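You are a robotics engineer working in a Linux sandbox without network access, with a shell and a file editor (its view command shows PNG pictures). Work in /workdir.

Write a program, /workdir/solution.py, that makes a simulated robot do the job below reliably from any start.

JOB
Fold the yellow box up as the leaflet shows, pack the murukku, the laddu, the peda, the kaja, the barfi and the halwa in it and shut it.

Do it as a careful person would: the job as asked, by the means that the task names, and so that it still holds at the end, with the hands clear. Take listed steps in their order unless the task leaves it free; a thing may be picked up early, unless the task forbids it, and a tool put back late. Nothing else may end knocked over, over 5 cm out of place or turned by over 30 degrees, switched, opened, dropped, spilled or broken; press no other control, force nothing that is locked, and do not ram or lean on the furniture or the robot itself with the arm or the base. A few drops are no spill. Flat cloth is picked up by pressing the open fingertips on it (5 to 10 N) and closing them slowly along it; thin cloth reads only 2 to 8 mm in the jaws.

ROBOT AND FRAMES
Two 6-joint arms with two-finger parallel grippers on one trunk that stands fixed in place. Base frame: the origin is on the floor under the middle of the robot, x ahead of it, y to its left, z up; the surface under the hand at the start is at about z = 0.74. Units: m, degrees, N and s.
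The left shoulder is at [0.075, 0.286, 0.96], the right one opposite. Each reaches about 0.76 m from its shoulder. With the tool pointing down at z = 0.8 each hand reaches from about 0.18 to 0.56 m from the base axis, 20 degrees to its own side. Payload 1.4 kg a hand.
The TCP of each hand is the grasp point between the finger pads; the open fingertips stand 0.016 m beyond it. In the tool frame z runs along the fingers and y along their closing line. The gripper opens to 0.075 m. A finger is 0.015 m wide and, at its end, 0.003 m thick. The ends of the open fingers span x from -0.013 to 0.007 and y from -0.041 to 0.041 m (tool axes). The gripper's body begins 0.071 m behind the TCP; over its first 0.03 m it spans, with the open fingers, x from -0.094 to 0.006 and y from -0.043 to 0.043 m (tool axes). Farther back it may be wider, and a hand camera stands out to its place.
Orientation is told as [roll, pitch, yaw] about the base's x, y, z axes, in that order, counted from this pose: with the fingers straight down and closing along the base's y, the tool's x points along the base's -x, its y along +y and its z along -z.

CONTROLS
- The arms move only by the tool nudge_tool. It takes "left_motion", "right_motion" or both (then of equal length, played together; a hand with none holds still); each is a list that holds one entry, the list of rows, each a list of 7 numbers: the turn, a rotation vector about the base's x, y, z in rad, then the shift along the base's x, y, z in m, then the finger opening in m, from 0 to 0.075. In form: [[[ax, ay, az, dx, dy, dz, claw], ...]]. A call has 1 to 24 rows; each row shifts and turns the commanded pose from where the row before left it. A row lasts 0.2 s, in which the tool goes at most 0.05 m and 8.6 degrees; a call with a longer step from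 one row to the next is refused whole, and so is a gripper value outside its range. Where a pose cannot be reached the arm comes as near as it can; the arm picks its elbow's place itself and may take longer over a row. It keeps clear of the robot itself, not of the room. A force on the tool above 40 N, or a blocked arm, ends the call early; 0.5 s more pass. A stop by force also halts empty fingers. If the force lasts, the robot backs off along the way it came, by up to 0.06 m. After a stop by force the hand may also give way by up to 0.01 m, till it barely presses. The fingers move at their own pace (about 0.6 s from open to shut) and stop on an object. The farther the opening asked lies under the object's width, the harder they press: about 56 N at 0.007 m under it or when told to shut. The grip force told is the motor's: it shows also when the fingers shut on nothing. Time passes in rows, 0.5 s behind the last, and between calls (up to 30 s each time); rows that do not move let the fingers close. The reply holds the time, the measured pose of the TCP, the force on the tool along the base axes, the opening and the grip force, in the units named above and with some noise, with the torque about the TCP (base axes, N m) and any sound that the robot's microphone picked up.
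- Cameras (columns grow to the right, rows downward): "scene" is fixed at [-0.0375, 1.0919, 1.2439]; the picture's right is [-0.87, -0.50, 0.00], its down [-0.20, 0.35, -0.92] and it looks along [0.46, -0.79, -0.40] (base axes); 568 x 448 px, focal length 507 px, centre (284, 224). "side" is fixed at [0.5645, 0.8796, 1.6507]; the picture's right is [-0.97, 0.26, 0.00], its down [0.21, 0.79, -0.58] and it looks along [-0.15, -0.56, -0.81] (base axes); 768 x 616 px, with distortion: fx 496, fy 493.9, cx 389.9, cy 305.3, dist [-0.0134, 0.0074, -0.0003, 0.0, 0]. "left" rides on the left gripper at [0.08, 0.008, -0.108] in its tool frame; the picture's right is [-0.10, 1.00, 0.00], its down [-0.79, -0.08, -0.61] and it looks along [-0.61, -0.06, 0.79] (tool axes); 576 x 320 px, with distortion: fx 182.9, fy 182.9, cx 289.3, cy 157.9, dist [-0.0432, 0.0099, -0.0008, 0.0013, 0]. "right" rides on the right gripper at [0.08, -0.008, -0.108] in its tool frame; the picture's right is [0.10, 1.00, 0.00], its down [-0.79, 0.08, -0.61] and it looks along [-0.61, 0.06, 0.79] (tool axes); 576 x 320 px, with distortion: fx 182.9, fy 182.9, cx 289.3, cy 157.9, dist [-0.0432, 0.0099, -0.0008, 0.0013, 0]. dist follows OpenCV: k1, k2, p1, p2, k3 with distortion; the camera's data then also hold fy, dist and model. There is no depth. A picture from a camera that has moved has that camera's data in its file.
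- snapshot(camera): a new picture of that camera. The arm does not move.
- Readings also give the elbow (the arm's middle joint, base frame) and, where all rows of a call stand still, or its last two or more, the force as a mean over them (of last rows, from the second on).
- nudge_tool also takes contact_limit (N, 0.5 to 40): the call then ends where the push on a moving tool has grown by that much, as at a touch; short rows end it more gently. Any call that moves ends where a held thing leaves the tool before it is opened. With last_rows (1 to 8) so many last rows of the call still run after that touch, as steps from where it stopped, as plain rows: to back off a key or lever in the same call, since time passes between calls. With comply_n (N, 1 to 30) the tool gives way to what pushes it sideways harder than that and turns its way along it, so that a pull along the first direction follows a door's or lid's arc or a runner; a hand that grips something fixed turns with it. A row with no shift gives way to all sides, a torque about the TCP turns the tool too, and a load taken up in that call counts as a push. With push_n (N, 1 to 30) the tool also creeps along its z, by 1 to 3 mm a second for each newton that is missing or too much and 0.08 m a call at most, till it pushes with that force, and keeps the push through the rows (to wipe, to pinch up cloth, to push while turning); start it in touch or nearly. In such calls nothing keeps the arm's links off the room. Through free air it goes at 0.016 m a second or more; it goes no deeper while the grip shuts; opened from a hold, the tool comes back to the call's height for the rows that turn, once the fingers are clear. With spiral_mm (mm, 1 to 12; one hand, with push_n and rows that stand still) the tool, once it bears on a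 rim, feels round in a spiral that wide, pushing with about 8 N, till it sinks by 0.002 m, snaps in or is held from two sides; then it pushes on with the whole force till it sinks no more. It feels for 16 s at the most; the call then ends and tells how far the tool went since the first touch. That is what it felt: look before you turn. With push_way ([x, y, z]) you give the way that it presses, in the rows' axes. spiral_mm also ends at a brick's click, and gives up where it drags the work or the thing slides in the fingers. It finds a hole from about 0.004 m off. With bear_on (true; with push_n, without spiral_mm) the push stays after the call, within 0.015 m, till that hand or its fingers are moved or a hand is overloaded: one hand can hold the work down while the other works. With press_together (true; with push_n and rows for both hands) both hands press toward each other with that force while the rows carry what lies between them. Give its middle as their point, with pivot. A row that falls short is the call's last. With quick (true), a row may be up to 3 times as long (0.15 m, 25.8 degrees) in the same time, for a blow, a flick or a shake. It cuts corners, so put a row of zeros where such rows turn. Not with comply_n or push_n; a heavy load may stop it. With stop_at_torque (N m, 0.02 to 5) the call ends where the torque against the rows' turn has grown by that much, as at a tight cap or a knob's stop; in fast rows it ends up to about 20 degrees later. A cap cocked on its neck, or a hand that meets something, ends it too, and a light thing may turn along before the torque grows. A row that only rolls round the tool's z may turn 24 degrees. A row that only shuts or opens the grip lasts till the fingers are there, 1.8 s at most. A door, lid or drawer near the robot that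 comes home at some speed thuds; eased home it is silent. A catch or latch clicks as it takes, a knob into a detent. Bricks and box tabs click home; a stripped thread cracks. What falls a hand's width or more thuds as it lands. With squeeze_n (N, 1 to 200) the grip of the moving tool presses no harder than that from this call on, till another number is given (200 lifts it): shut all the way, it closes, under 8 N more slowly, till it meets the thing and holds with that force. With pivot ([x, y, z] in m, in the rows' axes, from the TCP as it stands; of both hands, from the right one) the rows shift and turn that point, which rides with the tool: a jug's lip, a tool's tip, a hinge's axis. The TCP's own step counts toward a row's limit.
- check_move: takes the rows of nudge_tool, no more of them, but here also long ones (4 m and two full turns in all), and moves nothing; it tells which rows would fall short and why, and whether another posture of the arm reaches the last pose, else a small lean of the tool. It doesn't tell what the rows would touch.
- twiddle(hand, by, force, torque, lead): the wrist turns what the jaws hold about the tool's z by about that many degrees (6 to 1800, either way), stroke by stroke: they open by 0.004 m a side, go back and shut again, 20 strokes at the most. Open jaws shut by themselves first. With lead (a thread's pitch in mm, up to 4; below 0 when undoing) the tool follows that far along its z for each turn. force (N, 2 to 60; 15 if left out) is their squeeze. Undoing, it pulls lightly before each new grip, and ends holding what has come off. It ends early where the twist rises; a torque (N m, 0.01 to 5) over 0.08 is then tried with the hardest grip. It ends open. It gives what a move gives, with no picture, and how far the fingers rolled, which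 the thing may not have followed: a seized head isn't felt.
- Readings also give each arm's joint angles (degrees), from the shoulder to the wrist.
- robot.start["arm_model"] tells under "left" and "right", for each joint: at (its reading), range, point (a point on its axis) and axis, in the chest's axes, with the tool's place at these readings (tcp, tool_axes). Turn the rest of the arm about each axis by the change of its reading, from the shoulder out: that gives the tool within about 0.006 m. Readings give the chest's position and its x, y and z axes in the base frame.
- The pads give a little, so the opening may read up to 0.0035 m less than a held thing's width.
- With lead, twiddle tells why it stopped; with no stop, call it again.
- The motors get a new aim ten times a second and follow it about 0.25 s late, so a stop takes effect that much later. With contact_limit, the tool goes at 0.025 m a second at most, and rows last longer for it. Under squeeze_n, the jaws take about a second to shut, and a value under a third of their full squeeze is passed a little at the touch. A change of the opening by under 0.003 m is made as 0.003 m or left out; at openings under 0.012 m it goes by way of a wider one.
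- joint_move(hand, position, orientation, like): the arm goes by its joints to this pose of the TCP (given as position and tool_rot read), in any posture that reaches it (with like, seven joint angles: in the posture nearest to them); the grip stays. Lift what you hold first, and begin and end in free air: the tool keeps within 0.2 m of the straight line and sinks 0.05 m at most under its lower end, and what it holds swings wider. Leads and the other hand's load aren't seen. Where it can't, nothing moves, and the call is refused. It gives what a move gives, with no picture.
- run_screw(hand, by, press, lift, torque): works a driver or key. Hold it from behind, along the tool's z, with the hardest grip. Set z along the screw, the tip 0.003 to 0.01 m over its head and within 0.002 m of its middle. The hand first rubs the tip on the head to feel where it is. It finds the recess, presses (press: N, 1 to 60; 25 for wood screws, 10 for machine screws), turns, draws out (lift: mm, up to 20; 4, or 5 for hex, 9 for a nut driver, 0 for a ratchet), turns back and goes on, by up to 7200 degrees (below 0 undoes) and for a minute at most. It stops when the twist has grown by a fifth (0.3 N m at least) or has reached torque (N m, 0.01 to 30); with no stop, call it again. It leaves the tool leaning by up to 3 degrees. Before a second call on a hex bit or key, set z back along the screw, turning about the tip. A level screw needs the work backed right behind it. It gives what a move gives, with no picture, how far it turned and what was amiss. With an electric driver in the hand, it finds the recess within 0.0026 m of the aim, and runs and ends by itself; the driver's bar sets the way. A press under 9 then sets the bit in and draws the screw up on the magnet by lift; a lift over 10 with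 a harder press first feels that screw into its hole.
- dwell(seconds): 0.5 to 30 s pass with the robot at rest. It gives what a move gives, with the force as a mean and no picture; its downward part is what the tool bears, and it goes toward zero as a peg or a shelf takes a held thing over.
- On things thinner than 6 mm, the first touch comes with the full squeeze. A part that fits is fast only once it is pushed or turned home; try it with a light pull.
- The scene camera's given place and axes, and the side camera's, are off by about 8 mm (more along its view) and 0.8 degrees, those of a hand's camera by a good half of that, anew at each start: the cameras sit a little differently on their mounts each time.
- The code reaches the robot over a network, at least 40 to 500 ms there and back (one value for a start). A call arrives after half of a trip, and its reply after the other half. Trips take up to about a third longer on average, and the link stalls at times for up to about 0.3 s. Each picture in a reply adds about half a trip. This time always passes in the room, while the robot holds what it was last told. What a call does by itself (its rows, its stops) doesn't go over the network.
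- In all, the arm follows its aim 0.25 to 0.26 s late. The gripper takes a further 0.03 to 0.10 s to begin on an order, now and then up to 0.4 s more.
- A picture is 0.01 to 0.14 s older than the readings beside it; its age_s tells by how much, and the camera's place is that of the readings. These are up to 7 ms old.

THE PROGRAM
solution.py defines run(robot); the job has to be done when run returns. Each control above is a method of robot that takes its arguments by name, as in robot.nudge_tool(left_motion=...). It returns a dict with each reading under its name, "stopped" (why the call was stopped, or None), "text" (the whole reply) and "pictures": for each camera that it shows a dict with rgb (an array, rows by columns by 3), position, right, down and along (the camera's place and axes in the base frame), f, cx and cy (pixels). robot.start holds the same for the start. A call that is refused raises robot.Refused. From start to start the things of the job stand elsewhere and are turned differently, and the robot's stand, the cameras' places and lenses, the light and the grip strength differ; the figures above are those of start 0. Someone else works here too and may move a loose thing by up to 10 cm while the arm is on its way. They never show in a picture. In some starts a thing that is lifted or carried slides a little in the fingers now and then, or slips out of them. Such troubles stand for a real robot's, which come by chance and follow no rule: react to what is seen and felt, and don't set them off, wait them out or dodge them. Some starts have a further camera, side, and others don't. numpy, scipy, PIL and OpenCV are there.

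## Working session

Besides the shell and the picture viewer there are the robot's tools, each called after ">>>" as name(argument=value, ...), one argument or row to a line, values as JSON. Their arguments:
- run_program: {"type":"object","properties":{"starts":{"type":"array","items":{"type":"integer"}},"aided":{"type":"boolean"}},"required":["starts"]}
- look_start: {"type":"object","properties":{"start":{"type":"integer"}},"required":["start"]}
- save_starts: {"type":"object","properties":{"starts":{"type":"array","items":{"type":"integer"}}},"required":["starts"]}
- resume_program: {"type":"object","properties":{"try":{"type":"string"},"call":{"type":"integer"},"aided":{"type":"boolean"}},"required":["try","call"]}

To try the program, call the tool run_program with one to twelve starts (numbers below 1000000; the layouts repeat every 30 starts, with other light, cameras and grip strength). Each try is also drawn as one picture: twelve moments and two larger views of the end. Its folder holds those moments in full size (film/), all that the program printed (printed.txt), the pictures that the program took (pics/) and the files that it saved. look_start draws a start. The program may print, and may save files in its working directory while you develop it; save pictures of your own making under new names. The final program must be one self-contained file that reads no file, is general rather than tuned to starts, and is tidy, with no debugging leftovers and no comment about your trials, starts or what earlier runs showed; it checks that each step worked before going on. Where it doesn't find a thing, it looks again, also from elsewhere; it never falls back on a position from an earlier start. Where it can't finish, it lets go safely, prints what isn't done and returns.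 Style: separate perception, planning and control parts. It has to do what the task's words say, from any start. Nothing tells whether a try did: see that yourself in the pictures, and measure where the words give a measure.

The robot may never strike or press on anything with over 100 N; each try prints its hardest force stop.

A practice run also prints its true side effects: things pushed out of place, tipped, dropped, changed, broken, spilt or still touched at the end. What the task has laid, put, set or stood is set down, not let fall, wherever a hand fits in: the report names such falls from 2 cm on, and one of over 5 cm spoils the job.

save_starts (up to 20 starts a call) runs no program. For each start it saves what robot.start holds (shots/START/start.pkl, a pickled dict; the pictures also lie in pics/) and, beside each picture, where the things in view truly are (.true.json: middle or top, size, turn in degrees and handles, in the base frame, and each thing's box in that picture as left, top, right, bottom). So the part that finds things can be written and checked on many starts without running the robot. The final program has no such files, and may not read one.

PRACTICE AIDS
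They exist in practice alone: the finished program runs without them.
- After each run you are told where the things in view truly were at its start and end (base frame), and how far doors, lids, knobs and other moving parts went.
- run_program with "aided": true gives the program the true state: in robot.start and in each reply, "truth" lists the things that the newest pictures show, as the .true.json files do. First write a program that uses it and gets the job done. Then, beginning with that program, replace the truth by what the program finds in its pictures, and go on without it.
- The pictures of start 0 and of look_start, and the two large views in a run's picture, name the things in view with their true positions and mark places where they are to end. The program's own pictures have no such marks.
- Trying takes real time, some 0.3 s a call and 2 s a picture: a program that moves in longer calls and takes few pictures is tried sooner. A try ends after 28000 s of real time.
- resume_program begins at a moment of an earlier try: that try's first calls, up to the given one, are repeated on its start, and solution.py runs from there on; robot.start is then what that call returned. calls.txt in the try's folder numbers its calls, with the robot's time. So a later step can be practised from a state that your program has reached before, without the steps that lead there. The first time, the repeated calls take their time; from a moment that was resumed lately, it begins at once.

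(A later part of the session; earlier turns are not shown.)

```bash
cd /workdir && wc -l src/*.py dev/*.py && ls tools
```

```text
   321 src/a_base.py
   319 src/b_see.py
   213 src/c_plan.py
   375 src/c_steps.py
   454 src/d_control.py
   304 src/e_job.py
    21 dev/ba.py
   114 dev/devtools.py
     7 dev/exp.py
    30 dev/kfit.py
    87 dev/lib.py
    24 dev/lib0.py
    19 dev/offcal.py
    61 dev/pnp.py
  2349 total
body.py
dry.py
exp.sh
feas.py
lg.sh
log.sh
mont.py
off.py
re.sh
rect.py
rep.py
src.py
stiff.py
summ.py
```

```bash
cd /workdir && cat src/a_base.py
```

```text
"""Fold the yellow snack box, pack the six sweets into it and shut it."""
import collections
import contextlib
import copy
import functools
import itertools

import cv2
import numpy as np
from scipy.ndimage import map_coordinates
from scipy.optimize import linear_sum_assignment
from scipy.spatial.distance import cdist
from scipy.spatial.transform import Rotation

# ======================================================================== geometry and models
# Poses are 4 x 4 matrices, lengths are in m and angles in degrees. Leading axes hold batches.

X, Y, Z = np.eye(3)
HANDS = ("left", "right")
TABLE_Z = 0.74
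WIDE = 0.075        # largest finger opening
TIP = 0.016         # from the TCP to the fingertips


def norm(v):
    return np.linalg.norm(v, axis=-1)


def unit(v):
    return np.asarray(v, float) / np.maximum(norm(v), 1e-12)[..., None]


def cross(a, b):
    a, b = np.asarray(a), np.asarray(b)
    return a[..., [1, 2, 0]] * b[..., [2, 0, 1]] - a[..., [2, 0, 1]] * b[..., [1, 2, 0]]


def wrap(angle, period=360.0):
    return (angle + period / 2) % period - period / 2


def bearing(x, y):
    return np.degrees(np.arctan2(y, x))


def shift(x=0.0, y=0.0, z=0.0):
    offset = np.stack(np.broadcast_arrays(x, y, z), -1)
    pose = np.tile(np.eye(4), offset.shape[:-1] + (1, 1))
    pose[..., :3, 3] = offset
    return pose


def turn(axis, angle):
    spin = np.zeros((4, 4))
    spin[:3, :3] = cross(np.eye(3), unit(axis))
    angle = np.radians(angle)[..., None, None]
    return np.eye(4) + np.sin(angle) * spin + (1 - np.cos(angle)) * (spin @ spin)


def turn_by(vector):
    return turn(vector, norm(vector))


def turn_between(first, second):
    """Rotation vector (degrees, base axes) that takes the first pose's axes to the second's."""
    return Rotation.from_matrix(second[:3, :3] @ first[:3, :3].T).as_rotvec(degrees=True)


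def inverse(pose):
    return np.linalg.inv(pose)


def apply(pose, points):
    """One point, or rows of points, carried by a pose."""
    points = np.asarray(points, float)
    offset = pose[..., :3, 3] if points.ndim == 1 else pose[..., None, :3, 3]
    return points @ np.swapaxes(pose[..., :3, :3], -1, -2) + offset


def placed(axes, points):
    """Poses with these axes at these points."""
    poses = axes + 0.0 * np.asarray(points)[..., :1, None]
    poses[..., :3, 3] = points
    return poses


def grid(*values):
    return [np.array(column, float) for column in zip(*itertools.product(*values))]


def between(first, second, step=0.03, angle=6.0):
    """Even steps from the first pose (left out) to the second."""
    way, spin = second[:3, 3] - first[:3, 3], turn_between(first, second)
    count = int(np.ceil(max(1.0, norm(way) / step, norm(spin) / angle)))
    parts = np.arange(1, count + 1) / count
    poses = turn(spin, parts * norm(spin)) @ first
    poses[:, :3, 3] = first[:3, 3] + parts[:, None] * way
    return poses


DOWN = turn(Y, 180.0)   # the tool with its fingers straight down


class Arm:
    """Kinematics of one arm. Its poses are those of the point between the fingertips, in tool axes."""

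    JOINTS = [0, 1, 3, 4, 5, 6]
    NEUTRAL = np.array([0.0, 0.0, 90.0, 0.0, 90.0, 0.0])       # upper arm upright, the rest straight ahead
    SAG = np.array([0.0, 0.05, 0.0, 0.56, 0.6, 0.0])           # degrees that a link bends per N m
    PLAY = np.array([0.17, 0.07, 0.0, 0.03, 0.09, 0.07])       # degrees that a link trails its motor
    STIFFNESS = np.array([80.0, 85.0, 85.0, 14.0, 12.0, 10.0])  # N m per rad
    WEIGHTS = np.array([0.0, 12.7, 8.8, 4.4, 3.4, 5.4])        # N
    # Errors: joint zeros (6), shift and tilt of the base (3 + 2), shift and turn of the camera (3 + 3).
    ERROR_MEAN = np.r_[np.zeros(10), -0.5, np.zeros(6)]
    ERROR_SPREAD = np.r_[0.3, 0.5, 0.5, 3.0, 0.6, 2.5, 0.010, 0.005, 0.005, 0.4, 0.4, [0.005] * 3, [0.35] * 3]
    # Drag: friction at no load (6, degrees), friction per load (6), share of the weight that no motor bears (1).
    DRAG_MEAN = np.r_[0.25, 0.5, 0.5, 0.6, 0.75, 0.8, [0.18] * 6, 0.05]
    DRAG_SPREAD = np.r_[[0.2] * 6, [0.06] * 6, 0.06]

    def __init__(self, description, chest):
        self.limits = np.array(description["range"], float)[self.JOINTS]
        self.zero = np.array(description["at"], float)[self.JOINTS]
        self.points = apply(chest, np.array(description["point"], float)[self.JOINTS])
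        self.axes = unit(np.array(description["axis"], float)[self.JOINTS] @ chest[:3, :3].T)
        tool = shift(*description["tcp"])
        tool[:3, :3] = Rotation.from_matrix(np.array(description["tool_axes"], float).T).as_matrix()
        self.tool = chest @ tool @ shift(z=TIP)
        self.tool, self.axes, self.points = self.chain(self.NEUTRAL)[:3]
        self.zero = self.NEUTRAL
        self.errors, self.drag = self.ERROR_MEAN, self.DRAG_MEAN
        self.eye = np.eye(4)                                       # the camera's pose in the tool

    def chain(self, q):
        """The tool's pose, the joints' axes and points on them, and each link's motion from neutral."""
        link, links = np.eye(4), []
        for joint, (axis, point) in enumerate(zip(self.axes, self.points)):
            motion = turn(axis, q[..., joint] - self.zero[joint])
            motion[..., :3, 3] = point - motion[..., :3, :3] @ point
            link = link @ motion
            links.append(link)
        links = np.stack(links, -3)
        axes = (links[..., :3, :3] @ self.axes[..., None])[..., 0]
        points = (links[..., :3, :3] @ self.points[..., None])[..., 0] + links[..., :3, 3]
        return link @ self.tool, axes, points, links

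    def unchain(self, pose):
        """Joint angles for a pose, elbow up. Beyond the arm's reach the elbow's angle passes its limit."""
        base, shoulder, elbow, bend = self.points[:4]
        wrist = np.array([self.points[4, 0], *self.points[5, 1:]])
        motion = pose @ inverse(self.tool)
        reach = apply(motion, wrist) - base
        swing = bearing(reach[..., 0], reach[..., 1])
        hand = turn(Z, -swing) @ motion
        pitch = bearing(hand[..., 0, 0], -hand[..., 2, 0])
        yaw = np.degrees(np.arcsin(np.clip(hand[..., 1, 0], -1.0, 1.0)))
        roll = bearing(hand[..., 1, 1], -hand[..., 1, 2])
        first, upper, fore, last = (v[0] - 1j * v[2] for v in (shoulder - base, elbow - shoulder, bend - elbow, wrist - bend))
        span = norm(reach[..., :2]) - 1j * reach[..., 2] - first - last * np.exp(1j * np.radians(pitch))
        cosine = (abs(span) ** 2 - abs(upper) ** 2 - abs(fore) ** 2) / (2 * abs(upper) * abs(fore))
        knee = np.arccos(np.clip(cosine, -1.0, 1.0)) - np.angle(fore / upper)
        lift = np.degrees(np.angle(span / (upper + fore * np.exp(1j * knee))))
        knee = np.degrees(knee)
        angles = np.stack([swing, lift, knee, wrap(pitch - lift - knee), yaw, roll], -1)
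        return self.NEUTRAL + angles * np.sign(self.axes.sum(1))

    def angles(self, pose):
        """Like unchain, without what the small skews of the axes leave over."""
        q = self.unchain(pose)
        return q + wrap(q - self.unchain(self.chain(q)[0]))

    def load(self, q):
        """The torque of the arm's own weight on each joint."""
        pose, axes, points = self.chain(q)[:3]
        centres = np.concatenate([(points[..., :3, :] + points[..., 1:4, :]) / 2, points[..., 4:, :],
                                  apply(pose, [[-0.044, 0.0, -0.101]])], -2)
        beyond = np.triu(np.ones((6, 6))) * self.WEIGHTS
        return (axes * cross(beyond @ centres - beyond.sum(1)[:, None] * points, -Z)).sum(-1)

    def torques(self, q, force):
        pose, axes, points = self.chain(q)[:3]
        return (cross(axes, pose[..., None, :3, 3] - points) * np.asarray(force)[..., None, :]).sum(-1)

    def give(self, q, force):
        """How far the command has to lie beyond q for the fingertips to push with this force."""
        torques = self.torques(q, force)
        return np.degrees(torques / self.STIFFNESS) + self.SAG * torques

    def drag_terms(self, q, way, force):
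        """How far each joint trails its command, per unit of each of the figures in DRAG_MEAN."""
        load, degrees = self.load(q), np.degrees(1.0 / self.STIFFNESS)
        return np.c_[np.diag(way), np.diag(way * np.abs(load - self.torques(q, force)) * degrees), -load * degrees]

    def mount(self, errors):
        return shift(*(self.points[0] + errors[6:9])) @ turn_by([*errors[9:11], 0.0]) @ shift(*-self.points[0])

    def pose(self, q, way=0.0, errors=None):
        """The true pose when the motors read q, having last turned that way."""
        errors = self.errors if errors is None else errors
        return self.mount(errors) @ self.chain(q + errors[:6] + self.SAG * self.load(q) - self.PLAY * way)[0]

    def camera(self, q, way=0.0, errors=None):
        """The true pose of the hand's camera."""
        errors = self.errors if errors is None else errors
        return self.pose(q, way, errors) @ placed(turn_by(errors[14:]) @ self.eye, self.eye[:3, 3] + errors[11:14])

    def solve(self, pose):
        """What the motors read when the tool truly has this pose."""
        q = self.angles(inverse(self.mount(self.errors)) @ pose) - self.errors[:6]
        return q - self.SAG * self.load(q)

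    def room(self, q):
        """Degrees left to the nearest joint limit."""
        return np.minimum(q - self.limits[:, 0], self.limits[:, 1] - q).min(-1)


CARD = 0.003        # thickness of the card


def side_of(name):
    return 1 if name.startswith("left") else -1


def mirrored(half):
    return half + [(r, -t) for r, t in half[::-1]]


def pattern():
    """The blank in mm. For each panel: its parent, its hinge's place, the way it points, and its outline.

    The box's x runs from the front wall to the lid. A panel's own x runs out from its hinge, its y along
    the hinge and its z out of its inner face.
    """
    panels = {
        "floor": (None, 0.0, 0.0, 0, mirrored([(-85.0, -95.0), (85.0, -95.0)])),
        "front wall": ("floor", -86.6, 0.0, 180, mirrored([(0.0, -96.0), (50.9, -96.0)])),
        "wall top": ("front wall", -137.5, 0.0, 180, mirrored([(0.0, -94.2), (6.8, -94.2)])),
        "inner wall": ("wall top", -144.3, 0.0, 180, mirrored(
            [(0.0, -94.2), (50.0, -91.5), (50.0, -72.0), (52.9, -71.0), (52.9, -37.0), (50.0, -36.0)])),
        "back wall": ("floor", 86.8, 0.0, 0, mirrored([(0.0, -96.0), (50.7, -96.0)])),
        "lid": ("back wall", 137.5, 0.0, 0, mirrored([(0.0, -92.2), (164.5, -92.2)])),
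        "tuck flap": ("lid", 302.0, 0.0, 0, mirrored([(0.0, -87.7), (43.0, -75.7)])),
    }
    ear = [(0.0, 3.0), (60.0, 3.0), (60.0, 39.5), (40.5, 49.8), (0.0, 49.8)]
    wing = [(0.0, 7.2), (1.8, 7.2), (16.3, 14.0), (32.3, 32.5), (43.1, 55.5), (43.1, 141.5), (0.0, 158.2)]
    for name, side in (("left", 1), ("right", -1)):
        panels[name + " side"] = ("floor", 0.0, side * 96.5, side * 90, mirrored([(0.0, -85.0), (51.5, -85.0)]))
        panels[name + " front ear"] = (name + " side", -83.0, side * 96.5, 180, [(r, -side * t) for r, t in ear])
        panels[name + " back ear"] = (name + " side", 83.0, side * 96.5, 0, [(r, side * t) for r, t in ear])
        panels[name + " wing"] = ("lid", 137.5, side * 92.2, side * 90, [(r, -side * t) for r, t in wing])
    return panels


def edge_samples(step=7.0):
    """Points along the panels' outlines: the panel's number, the place and the way out of the panel."""
    samples = []
    for number, (*_, outline) in enumerate(pattern().values()):
        outline = np.array(outline)
        for start, end in zip(outline, np.roll(outline, -1, 0)):
            out, count = unit((end - start)[::-1] * [1, -1]), int(norm(end - start) / step)
            out *= np.sign(out @ (start - outline.mean(0)))
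            samples += [(number, *(start + (end - start) * (k + 0.5) / count) / 1000, *out) for k in range(count)]
    return np.array(samples)


class Box:
    """The box as a tree of flat panels: where it lies and how far each hinge is folded."""

    PANELS = list(pattern())
    PARENT = {name: panel[0] for name, panel in pattern().items()}
    FLAT = {name: shift(u / 1000, v / 1000, CARD / 2) @ turn(Z, way) for name, (_, u, v, way, _) in pattern().items()}
    OUTLINE = {name: np.array(panel[4]) / 1000 for name, panel in pattern().items()}
    SAMPLES = edge_samples()
    OWNERS = SAMPLES[:, 0].astype(int)

    def __init__(self, pose, angles=None):
        self.pose = pose
        self.angles = dict.fromkeys(self.PANELS, 0.0) | (angles or {})

    def folded(self, angles):
        return Box(self.pose, self.angles | angles)

    def at(self, pose):
        return Box(pose, self.angles)

    @classmethod
    def hangs_on(cls, name, hinges):
        return name is not None and (name in hinges or cls.hangs_on(cls.PARENT[name], hinges))

    @classmethod
    def moved_by(cls, hinges):
        """Which of the edge samples these hinges move."""
        return np.array([cls.hangs_on(name, hinges) for name in cls.PANELS])[cls.OWNERS]

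    def frame(self, name, angle=None):
        """A panel's pose, if need be at other angles of its own hinge."""
        parent = self.PARENT[name]
        if parent is None:
            return self.pose @ self.FLAT[name]
        angle = self.angles[name] if angle is None else angle
        return self.frame(parent) @ (inverse(self.FLAT[parent]) @ self.FLAT[name]) @ turn(-Y, angle)

    def frames(self):
        return np.stack(np.broadcast_arrays(*map(self.frame, self.PANELS)), -3)

    def edges(self, chosen=slice(None)):
        """The edge samples' places, their ways out of their panels, and the panels' normals."""
        frames, (_, r, t, out_r, out_t) = self.frames()[..., self.OWNERS[chosen], :3, :], self.SAMPLES[chosen].T[..., None]
        return frames[..., 3] + r * frames[..., 0] + t * frames[..., 1], out_r * frames[..., 0] + out_t * frames[..., 1], frames[..., 2]

    def corners(self, name):
        return apply(self.frame(name), np.pad(self.OUTLINE[name], ((0, 0), (0, 1))))


# Length, width and height of the sweets, in the order of packing.
SWEETS = {"murukku": (0.050, 0.050, 0.017), "laddu": (0.037, 0.037, 0.034), "peda": (0.042, 0.042, 0.018),
          "kaja": (0.038, 0.029, 0.019), "barfi": (0.040, 0.040, 0.018), "halwa": (0.044, 0.030, 0.020)}
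ROUND = ("murukku", "laddu", "peda")
TRAY = np.array([0.28, 0.20, 0.014])
TRAY_Z = TABLE_Z + 0.004    # the tray's floor
```

```bash
cd /workdir && cat src/d_control.py
```

```text
# ======================================================================== control

FIRM, GENTLE = 45.0, 3.5    # N with which the jaws squeeze card and sweets


class Hand:
    """One arm: turns wanted true poses into rows of nudge_tool, making up for the joints' friction."""

    def __init__(self, name, start):
        chest = shift(*start["chest position"])
        chest[:3, :3] = Rotation.from_matrix(np.array(start["chest axes"], float).T).as_matrix()
        self.name, self.side = name, side_of(name)
        self.arm = Arm(start["arm_model"][name], chest)
        self.way = np.zeros(6)                                     # the way each joint last turned
        self.run = np.zeros(6)                                     # and how far it has come that way
        self.lags = []                                             # drag terms and lags seen in free air
        self.touches = [0.0]                                       # by how much the fingertips stood lower than thought
        self.read(start)
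        self.arm.eye = inverse(self.arm.chain(self.q)[0]) @ told_pose(start["pictures"][name])
        self.grip = float(np.clip(self.opening, 0.0, WIDE))
        self.restart()

    def restart(self):
        """Take the measured pose as the commanded one, as the robot does after a stop."""
        self.adrift = True
        self.aim = self.command = self.q                           # joint angles last wanted and commanded
        self.push = np.zeros(3)                                    # force last wanted
        self.sent = self.arm.chain(self.q)[0] @ shift(z=-TIP)      # pose last commanded
        self.rows = []

    def read(self, reply):
        tcp = shift(*reply[self.name + "_position"])
        tcp[:3, :3] = Rotation.from_euler("xyz", reply[self.name + "_tool_rot"], degrees=True).as_matrix()
        self.q = self.arm.angles(tcp @ DOWN @ shift(z=TIP))
        self.opening, self.joints = reply[self.name + "_grip_width"], reply[self.name + "_joint angles"]
        self.force = np.array(reply[self.name + "_force"], float)

    def pose(self):
        """Where the fingertips are, with the links bent by what the motors' lag says they push."""
        lag = self.command - self.q
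        band = [self.arm.drag_terms(self.q, np.full(6, way), self.push) @ self.arm.drag for way in (-1.0, 1.0)]
        torques = Arm.STIFFNESS * np.radians(lag - np.clip(lag, *band))
        return self.arm.pose(self.q - Arm.SAG * torques, self.way)

    def learn_drag(self):
        """After a move in free air, refit the friction to how far the joints trail."""
        terms = self.arm.drag_terms(self.q, self.way, self.push)
        self.lags += list(np.c_[terms, self.command - self.q - terms @ Arm.DRAG_MEAN][np.abs(self.run) > 2.0])
        if self.lags:
            terms, lags = np.array(self.lags)[:, :-1] * Arm.DRAG_SPREAD, np.clip(np.array(self.lags)[:, -1], -2.0, 2.0)
            self.arm.drag = Arm.DRAG_MEAN + Arm.DRAG_SPREAD * np.linalg.solve(terms.T @ terms + 0.1 * np.eye(13), terms.T @ lags)

    def learn_height(self, pose):
        """While the fingertips stand on something, at this pose's height, correct the height of the arm but not of its camera."""
        before = np.median(self.touches)
        self.touches += [np.clip(before + self.tip()[2] - pose[2, 3], -0.006, 0.006)] * 2
        self.arm.errors = self.arm.errors - (np.median(self.touches) - before) * np.isin(np.arange(17), (8, 13))
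        note('touch', self.name[0], round(self.touches[-1] * 1000, 1), 'tilt', round(np.degrees(np.arccos(-pose[2, 2]))))  # DEV

    def tip(self):
        return self.pose()[:3, 3]

    def holding(self):
        return self.grip == 0.0 and self.opening > 0.002

    def goal(self):
        return self.arm.pose(self.aim)

    def postures(self):
        return Postures(self.arm, self.aim, self.grip, self.push)

    def add_row(self, q, push):
        """Queue the row that takes the joints to q while the fingertips push with that force."""
        self.way = np.clip(self.way + (q - self.aim + 0.2 * self.arm.give(q, push - self.push)) / 0.06, -1.0, 1.0)
        self.run = np.where(self.run * self.way >= np.abs(self.run), self.run, 0.0) + q - self.aim
        self.command = np.clip(q + self.arm.drag_terms(q, self.way, push) @ self.arm.drag + self.arm.give(q, push),
                               self.arm.limits[:, 0] + 1.2, self.arm.limits[:, 1] - 1.2)
        tcp = self.arm.chain(self.command)[0] @ shift(z=-TIP)
        self.rows.append([*np.radians(turn_between(self.sent, tcp)), *(tcp - self.sent)[:3, 3], self.grip])
        self.aim, self.sent, self.push = q, tcp, push

    def to(self, pose=None, grip=None, force=np.zeros(3), step=0.03, rows=1):
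        """Queue a straight move to a pose, during which the push changes evenly to the one given."""
        poses = between(self.goal(), self.goal() if pose is None else pose, step)
        path = np.vstack([self.aim, self.aim if pose is None else self.arm.solve(poses)]).clip(*self.arm.limits.T)
        before, opening, count = self.push, self.grip, max(rows, len(poses))
        for part in np.arange(1, count + 1) / count:
            if grip is not None:
                self.grip = float(grip if pose is None else opening * (1.0 - part) + grip * part)
            q = np.array([np.interp(part, np.linspace(0.0, 1.0, len(path)), angles) for angles in path.T])
            self.add_row(q, before + (force - before) * part)
        return self

    def rise(self, height):
        return self.to(shift(z=height) @ self.goal(), step=0.015)

    def back_off(self):
        return self.to(self.goal() @ shift(z=-0.06), step=0.015)

    def parked(self):
        return shift(0.29, 0.38 * self.side, 0.95) @ leaning(15.0, 0.0, 20.0 * self.side)

    def swing(self, way):
        """Queue a move by the joints through these postures."""
        for q in way:
            count = max(np.abs(q - self.aim).max() / 7.0, norm((self.arm.pose(q) - self.goal())[:3, 3]) / 0.035)
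            for step in np.linspace(self.aim, q, int(np.ceil(count - 0.01)) + 1)[1:]:
                self.add_row(step, np.zeros(3))
        return self


class Rig:
    """The robot: both hands and their cameras."""

    def __init__(self, robot):
        self.robot = robot
        self.hands = [Hand(name, robot.start) for name in HANDS]

    def other(self, hand):
        return self.hands[hand is self.hands[0]]

    def view(self, hand, reply=None):
        picture = (reply or self.robot.snapshot(camera=hand.name))["pictures"][hand.name]
        return View(picture, hand.arm, hand.way, hand.opening, self.other(hand).postures().true)

    def views(self, reply=None):
        return [self.view(hand, reply) for hand in self.hands]

    def play(self, rest=1, squeeze=FIRM):
        """Run the queued rows of one or both hands together, followed by some rows at rest. Gives what was heard."""
        moving, heard = [hand for hand in self.hands if hand.rows], ""
        count = max(len(hand.rows) for hand in moving) + rest
        table = np.array([hand.rows + [[0.0] * 6 + [hand.grip]] * (count - len(hand.rows)) for hand in moving])
        splits = np.ceil(np.maximum(norm(table[..., :3]) / 0.148, norm(table[..., 3:6]) / 0.049).max(0) + 1e-9)
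        table[..., :6] /= splits[:, None]
        table = np.repeat(table, splits.astype(int), axis=1)
        for first in range(0, table.shape[1], 24):
            motions = {hand.name + "_motion": [part[first:first + 24].tolist()] for hand, part in zip(moving, table)}
            reply = self.robot.nudge_tool(**motions, squeeze_n=squeeze)
            heard += str(reply.get("heard") or "")
            for hand in self.hands:
                hand.rows = []
                hand.read(reply)
            short = [key for key in reply if "out of reach" in key]
            if reply["stopped"] or short:
                settled = self.robot.dwell(seconds=1.0)
                for hand in self.hands:
                    hand.read(settled)
                    if reply["stopped"] or hand.name in str(short) or first + 24 < table.shape[1]:
                        hand.restart()
                raise Failure(f"the move was stopped: {reply['stopped'] or reply[short[0]]}")
        return heard

    def anchor(self, hand):
        """Rows are steps from the commanded pose, so after a stop that pose has to be set anew."""
        orientation = Rotation.from_matrix((hand.sent @ DOWN)[:3, :3]).as_euler("xyz", degrees=True)
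        with contextlib.suppress(self.robot.Refused):
            reply = self.robot.joint_move(hand=hand.name, position=hand.sent[:3, 3].tolist(), orientation=orientation.tolist(), like=hand.joints)
            note('anchor', hand.name, reply['text'][:100].replace('\n', ' '))  # DEV
            hand.read(reply)
            hand.adrift = bool(reply["stopped"])

    def bring(self, goals, blocks, squeeze=FIRM):
        """Take the hands through free air to their poses."""
        for hand in self.hands:
            if hand.adrift:
                self.anchor(hand)
        for ways in plan_moves(self.hands, goals, blocks):
            for hand, way in ways.items():
                hand.swing(way).to(rows=1 if abs(hand.grip - hand.opening) < 0.005 else max(1, 5 - len(hand.rows)))
            self.play(0, squeeze)
            for hand in ways:
                hand.learn_drag()

    def retreat(self):
        """Stop pushing, let go and draw the hands back from the work."""
        for _ in range(3):
            for hand in self.hands:
                hand.to(hand.pose(), rows=2)
                if hand.opening > 0.001:
                    hand.to(grip=min(hand.opening + 0.02, WIDE), rows=3)
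                if hand.tip()[2] < TABLE_Z + 0.2:
                    hand.back_off()
            with contextlib.suppress(Failure):
                self.play()
                return


def follow(rig, hand, stroke, push, most, step):
    """Push a flap along a stroke, feeling out the force that it takes. Gives the index that was reached."""
    points = stroke.poses[:, :3, 3]
    along = np.r_[0.0, np.cumsum(norm(np.diff(points, axis=0)))]
    reached, stalls = 0, 0
    for _ in range(int(3 * along[-1] / step) + 6):
        if along[reached] > along[-1] - 0.003 or stalls > 1:
            break
        aim = min(np.searchsorted(along, along[reached] + step), len(points) - 1)
        hand.to(stroke.poses[aim], stroke.grips[aim], stroke.forces[aim] + push * stroke.ways[aim], rows=3)
        rig.tag = f'{aim}/{len(points) - 1} t{push:.1f}'  # DEV
        rig.play()
        off = norm(points - hand.tip())
        if off.min() > 0.025:
            break
        stalls = stalls + (push >= most) if along[off.argmin()] < along[reached] + 0.002 else 0
        reached = off.argmin()
        push = np.clip(push + 130.0 * (along[aim] - along[reached]), 0.0, most)
    return reached


def bent_to(box, name, hand):
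    """The angle of a flap on whose outer face the shut fingers press."""
    corners = apply(inverse(box.frame(name, 0.0)) @ hand.pose(), [(x, y, 0.0) for x in (-0.006, 0.006) for y in (-0.004, 0.004)])
    return (bearing(corners[:, 0], corners[:, 2]) + np.degrees(CARD / 2 / norm(corners[:, ::2]))).max()


def stand(rig, poses):
    """Set shut fingers down on the card or the table."""
    for hand, pose in poses.items():
        hand.to(shift(z=0.012) @ pose, rows=3).to(pose, rows=4).to(force=-7.0 * Z, rows=4)
    rig.play()
    for hand, pose in poses.items():
        hand.learn_height(pose)


def hold_down(rig, helper, pose):
    stand(rig, {helper: pose})
    helper.to(pose, force=-HOLD * Z, rows=3)


def let_go(rig, helper):
    helper.to(force=-5.0 * Z, rows=2).to(rows=2).rise(0.06)
    rig.play()


def slide(rig, box, target, plan):
    stand(rig, {hand: first for hand, (first, _) in plan.items()})
    for (hand, (first, last)), move in itertools.product(plan.items(), between(box.pose, target, 0.008, 2.0) @ inverse(box.pose)):
        hand.to(move @ first, force=2.6 * unit((last - first)[:3, 3]) - 7.0 * Z)
    for _ in range(4):
        rig.play()
        short = {hand: (last[:3, 3] - hand.tip()) * [1, 1, 0] for hand, (_, last) in plan.items()}
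        if max(map(norm, short.values())) < 0.005:
            break
        for hand in plan:
            hand.to(force=hand.push + 150.0 * short[hand], rows=3)
    else:
        rig.play()
    for hand in plan:
        hand.to(force=-7.0 * Z, rows=3).to(rows=2).rise(0.07)
    rig.play()


def carry(rig, box, target, plan):
    """Squeeze the sides upright between both hands and move the box along the table."""
    for hand, (aside, touch, _, _) in plan.items():
        squeeze = 3.5 * unit((touch - aside)[:3, 3])
        hand.to(aside, step=0.015).to(touch, rows=4).to(force=squeeze, rows=3)
        for move in between(box.pose, target, 0.012, 3.0) @ inverse(box.pose):
            hand.to(move @ touch, force=squeeze)
    rig.play()
    for hand, (_, _, touch, aside) in plan.items():
        hand.to(touch, rows=3).to(aside, rows=3).rise(0.05)
    rig.play()


def raise_side(rig, box, name, plan):
    """Ratchet a side up by its edge, then crease it so far over that it springs back to upright."""
    (worker, path), (helper, (hold,)) = plan.items()
    out, first = box.frame(name, 0.0)[:3, 0], max(0.0, box.angles[name] - 2.0)
    hold_down(rig, helper, hold)
    for _ in range(5):
        last = 24.0 + 3.0 * first if first < 17.0 else 152.0
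        poses, ways, forces, _ = stroke = side_stroke(box, name, path[0], first, last)
        down = -4.0 * Z * (first < 5.0)
        if first < 5.0:
            stand(rig, {worker: shift(*(0.008 * out)) @ poses[0]})
        else:
            worker.to(shift(*(0.008 * out)) @ poses[0], step=0.008)
            rig.play()
        worker.to(poses[0], force=forces[0] / 4 + down, rows=2).to(force=forces[0] + down, rows=4)
        helper.to(force=-PIN * Z, rows=2).to(force=forces[0] * [-0.7, -0.7, 0.0] - PIN * Z, rows=4)
        rig.play()
        reached = follow(rig, worker, stroke, *((6.0, 9.0, 0.011) if last < 90.0 else (5.0, 7.0, 0.014)))
        if first + reached > 90.0:
            for push in np.arange(9.0, 20.0, 2.0):
                if bent_to(box, name, worker) < (147.5 if first < 70.0 else 151.0):
                    worker.to(poses[-1], force=push * ways[-1], rows=2)
                    rig.tag = f'{bent_to(box, name, worker):.0f} crease {push:.1f}'  # DEV
                    rig.play()
            for k in np.linspace(reached, max(0, int(70 - first)), 5).astype(int):
                worker.to(poses[k])
            worker.to(shift(*(0.016 * out)) @ worker.goal())
        else:
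            worker.to(placed(poses[0], [*(poses[0, :2, 3] + 0.016 * out[:2]), max(poses[reached, 2, 3], worker.tip()[2])]), rows=5)
        helper.to(force=-HOLD * Z, rows=4)
        rig.play()
        if not first + 3.0 < sprung(first + reached) < 70.0:
            break
        first = sprung(first + reached)
    worker.rise(0.04)
    let_go(rig, helper)


def fold_ear(rig, box, name, last, plan):
    (worker, path), (helper, (hold,)) = plan.items()
    hold_down(rig, helper, hold)
    worker.to(path[0], step=0.012)
    reached = follow(rig, worker, ear_stroke(box, name, path[0], last), 1.5, 4.0, 0.022)
    for k in np.linspace(reached, max(0, reached - 20), 5).astype(int):
        worker.to(path[k])
    worker.rise(0.065)
    rig.play()
    let_go(rig, helper)


def tip_over(rig, plan):
    (hand, path), = plan.items()
    hand.to(path[0], step=0.012).to(rows=1).to(grip=0.0, rows=5).to(force=-6.0 * Z, rows=2)
    for pose in path[1:]:
        hand.to(pose, force=-6.0 * Z, rows=2)
    rig.play(squeeze=25.0)
    for pose in path[-2::-1]:
        hand.to(pose, force=-4.0 * Z)
    hand.to(rows=3).to(grip=0.034, rows=3).back_off()
    rig.play(squeeze=25.0)


def roll_front(rig, box, plan):
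    """Raise the front wall by its free edge, roll that over the ears and pinch it home. Tells whether it clicked."""
    (worker, path), (helper, (hold,)) = plan.items()
    depth = min(0.108 * np.sin(np.radians(box.angles["front wall"])), 0.016)
    poses, _, forces, grips = stroke = front_stroke(box, path[0], front_keys(box), depth)
    aside = shift(*(-0.012 * box.pose[:3, 0])) @ poses[0]
    hold_down(rig, helper, hold)
    worker.to(aside, grips[0], step=0.01).to(rows=1).to(poses[0], force=forces[0] / 2, rows=2).to(force=forces[0], rows=3)
    helper.to(force=forces[0] * [-0.4, -0.4, 0.0] - HOLD * Z, rows=len(worker.rows))
    rig.play()
    reached = follow(rig, worker, stroke, 2.0, 4.5, 0.015)
    latched = reached > len(poses) - 25 and pinch_home(rig, box, worker)
    if latched:
        worker.to(grip=0.04, rows=3).rise(0.07)
    else:
        for k in range(reached, -1, -15):
            worker.to(poses[k], grips[k])
        worker.to(aside).rise(0.04)
    helper.to(force=-HOLD * Z, rows=4)
    rig.play()
    let_go(rig, helper)
    return latched


def pinch_home(rig, box, hand):
    """Squeeze the two walls together and rock them, which lifts the tabs over the floor into their slots."""
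    upright = inverse(box.pose) @ hand.goal()

    def at(u, lean):
        return box.pose @ placed(turn(-Y, lean) @ upright, [u, upright[1, 3], 0.011])

    hand.to(at(-0.077, 0.0), 0.03, -4.0 * Z, rows=4).to(force=-4.0 * Z, rows=2).to(at(-0.081, 0.0), 0.0, -2.0 * Z, rows=5)
    heard = rig.play(3, 16.0)
    for ahead, squeeze in ((8.0, 50.0), (14.0, 60.0), (14.0, 60.0)):
        for u, lean, force in ((-0.081, ahead, 30.0), (-0.083, 0.0, squeeze), (-0.083, -0.8 * ahead, squeeze)):
            hand.to(at(u, lean), rows=5)
            heard += rig.play(2, force)
        if heard.count("click") > 1:
            break
    hand.to(at(-0.083, 0.0), rows=2).to(grip=0.016, rows=3)
    return heard.count("click") > 1


def lift_lid(rig, box, plan, blocks):
    """Draw the box to its pose, tilt it, put a finger under a wing and swing the lid up with the back wall."""
    (worker, path), (helper, (pinch, flat, raised)) = plan.items()
    helper.to(pinch, step=0.012).to(rows=1).to(grip=0.0, rows=6).to(flat, step=0.015).to(raised, rows=5)
    rig.play()
    rig.bring({worker: path[0]}, blocks)
    worker.to(path[1], step=0.012)
    rig.play()
    helper.to(tilted(box.pose, -3.0) @ inverse(box.pose) @ flat, force=-3.0 * Z, rows=6)
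    rig.play()
    stroke = lid_stroke(box, path[1], worker.side, np.arange(23.0, 133.5))
    for k in range(follow(rig, worker, stroke, 2.5, 4.0, 0.045), 10, -8):
        worker.to(stroke.poses[k])
    worker.back_off()
    rig.play()
    helper.to(flat, rows=4).to(grip=0.04, rows=3).back_off()
    rig.play()


def bite(rig, plan):
    for part in (range(1, 2), range(2, 4), range(4, 8), range(8, 12)):
        for (hand, path), k in itertools.product(plan.items(), part):
            hand.to(path[k], BITE[k], rows=4)
        rig.play(2, 35.0)


def crease_tuck(rig, plan):
    (worker, path), (helper, (_, pinch)) = plan.items()
    helper.to(pinch, step=0.012).to(rows=1).to(grip=0.0, rows=6)
    rig.play()
    bite(rig, {worker: path})
    helper.to(grip=0.04, rows=3).back_off()
    rig.play()


def pick(rig, hand, path):
    above, near, take = path
    hand.to(near).to(take, step=0.008).to(rows=1).to(grip=0.0, rows=2)
    rig.play(squeeze=GENTLE)
    hand.to(above, step=0.015)
    rig.play(squeeze=GENTLE)


def put(rig, hand, path):
    above, near, place = path
    hand.to(near, step=0.018).to(shift(z=-0.001) @ place, step=0.008)
    rig.play(squeeze=GENTLE)
    hand.to(grip=min(hand.opening + 0.012, WIDE), rows=2).to(above, step=0.015)
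    rig.play(squeeze=GENTLE)


def lower_lid(rig, box, plan):
    """Squeeze the wings in between two fingertips and swing the lid down until they stick inside the sides."""
    strokes, squeeze = {hand: wing_stroke(box, hand.side, 0.0, 0.0)[0] for hand in plan}, 5.5
    for part in ([0, 1], [2], [3], [3], [4, 5, 6, 7], [8, 9, 10], [11, 12, 13], [14, 15], [16, 17, 18]):
        for (hand, path), k in itertools.product(plan.items(), part):
            hand.to(path[k], force=strokes[hand].forces[k] + squeeze * strokes[hand].ways[k], rows=3)
        rig.tag = f'{part[-1]} s{squeeze:.1f}'  # DEV
        rig.play()
        if part[-1] > 2:
            short = sum(strokes[hand].ways[-1] @ (path[part[-1], :3, 3] - hand.tip()) for hand, path in plan.items())
            squeeze = np.clip(squeeze + 120.0 * short, 3.0, 9.0)
    for hand, path in plan.items():
        hand.to(rows=4).to(shift(*(-0.025 * strokes[hand].ways[-1])) @ path[-1], rows=3).rise(0.05)
    rig.play()


def tuck_in(rig, box, plan):
    (worker, path), (helper, (behind, stop)) = plan.items()
    helper.to(behind, step=0.015).to(stop, rows=3)
    rig.play()
    for pose, (*_, push, press) in zip(path[1:], TUCK[1:]):
        worker.to(pose, force=push * box.pose[:3, 0] - press * Z, rows=3)
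        helper.to(force=-0.8 * push * box.pose[:3, 0], rows=3)
        rig.play()
    for press in (10.0, HOLD):
        worker.to(force=-press * Z, rows=3)
        helper.to(force=-0.2 * press * box.pose[:3, 0], rows=3)
        rig.play()
    helper.to(rows=2).to(behind, rows=2).rise(0.06)
    worker.to(force=-HOLD * Z, rows=3).to(rows=3).rise(0.06)
    rig.play()
```

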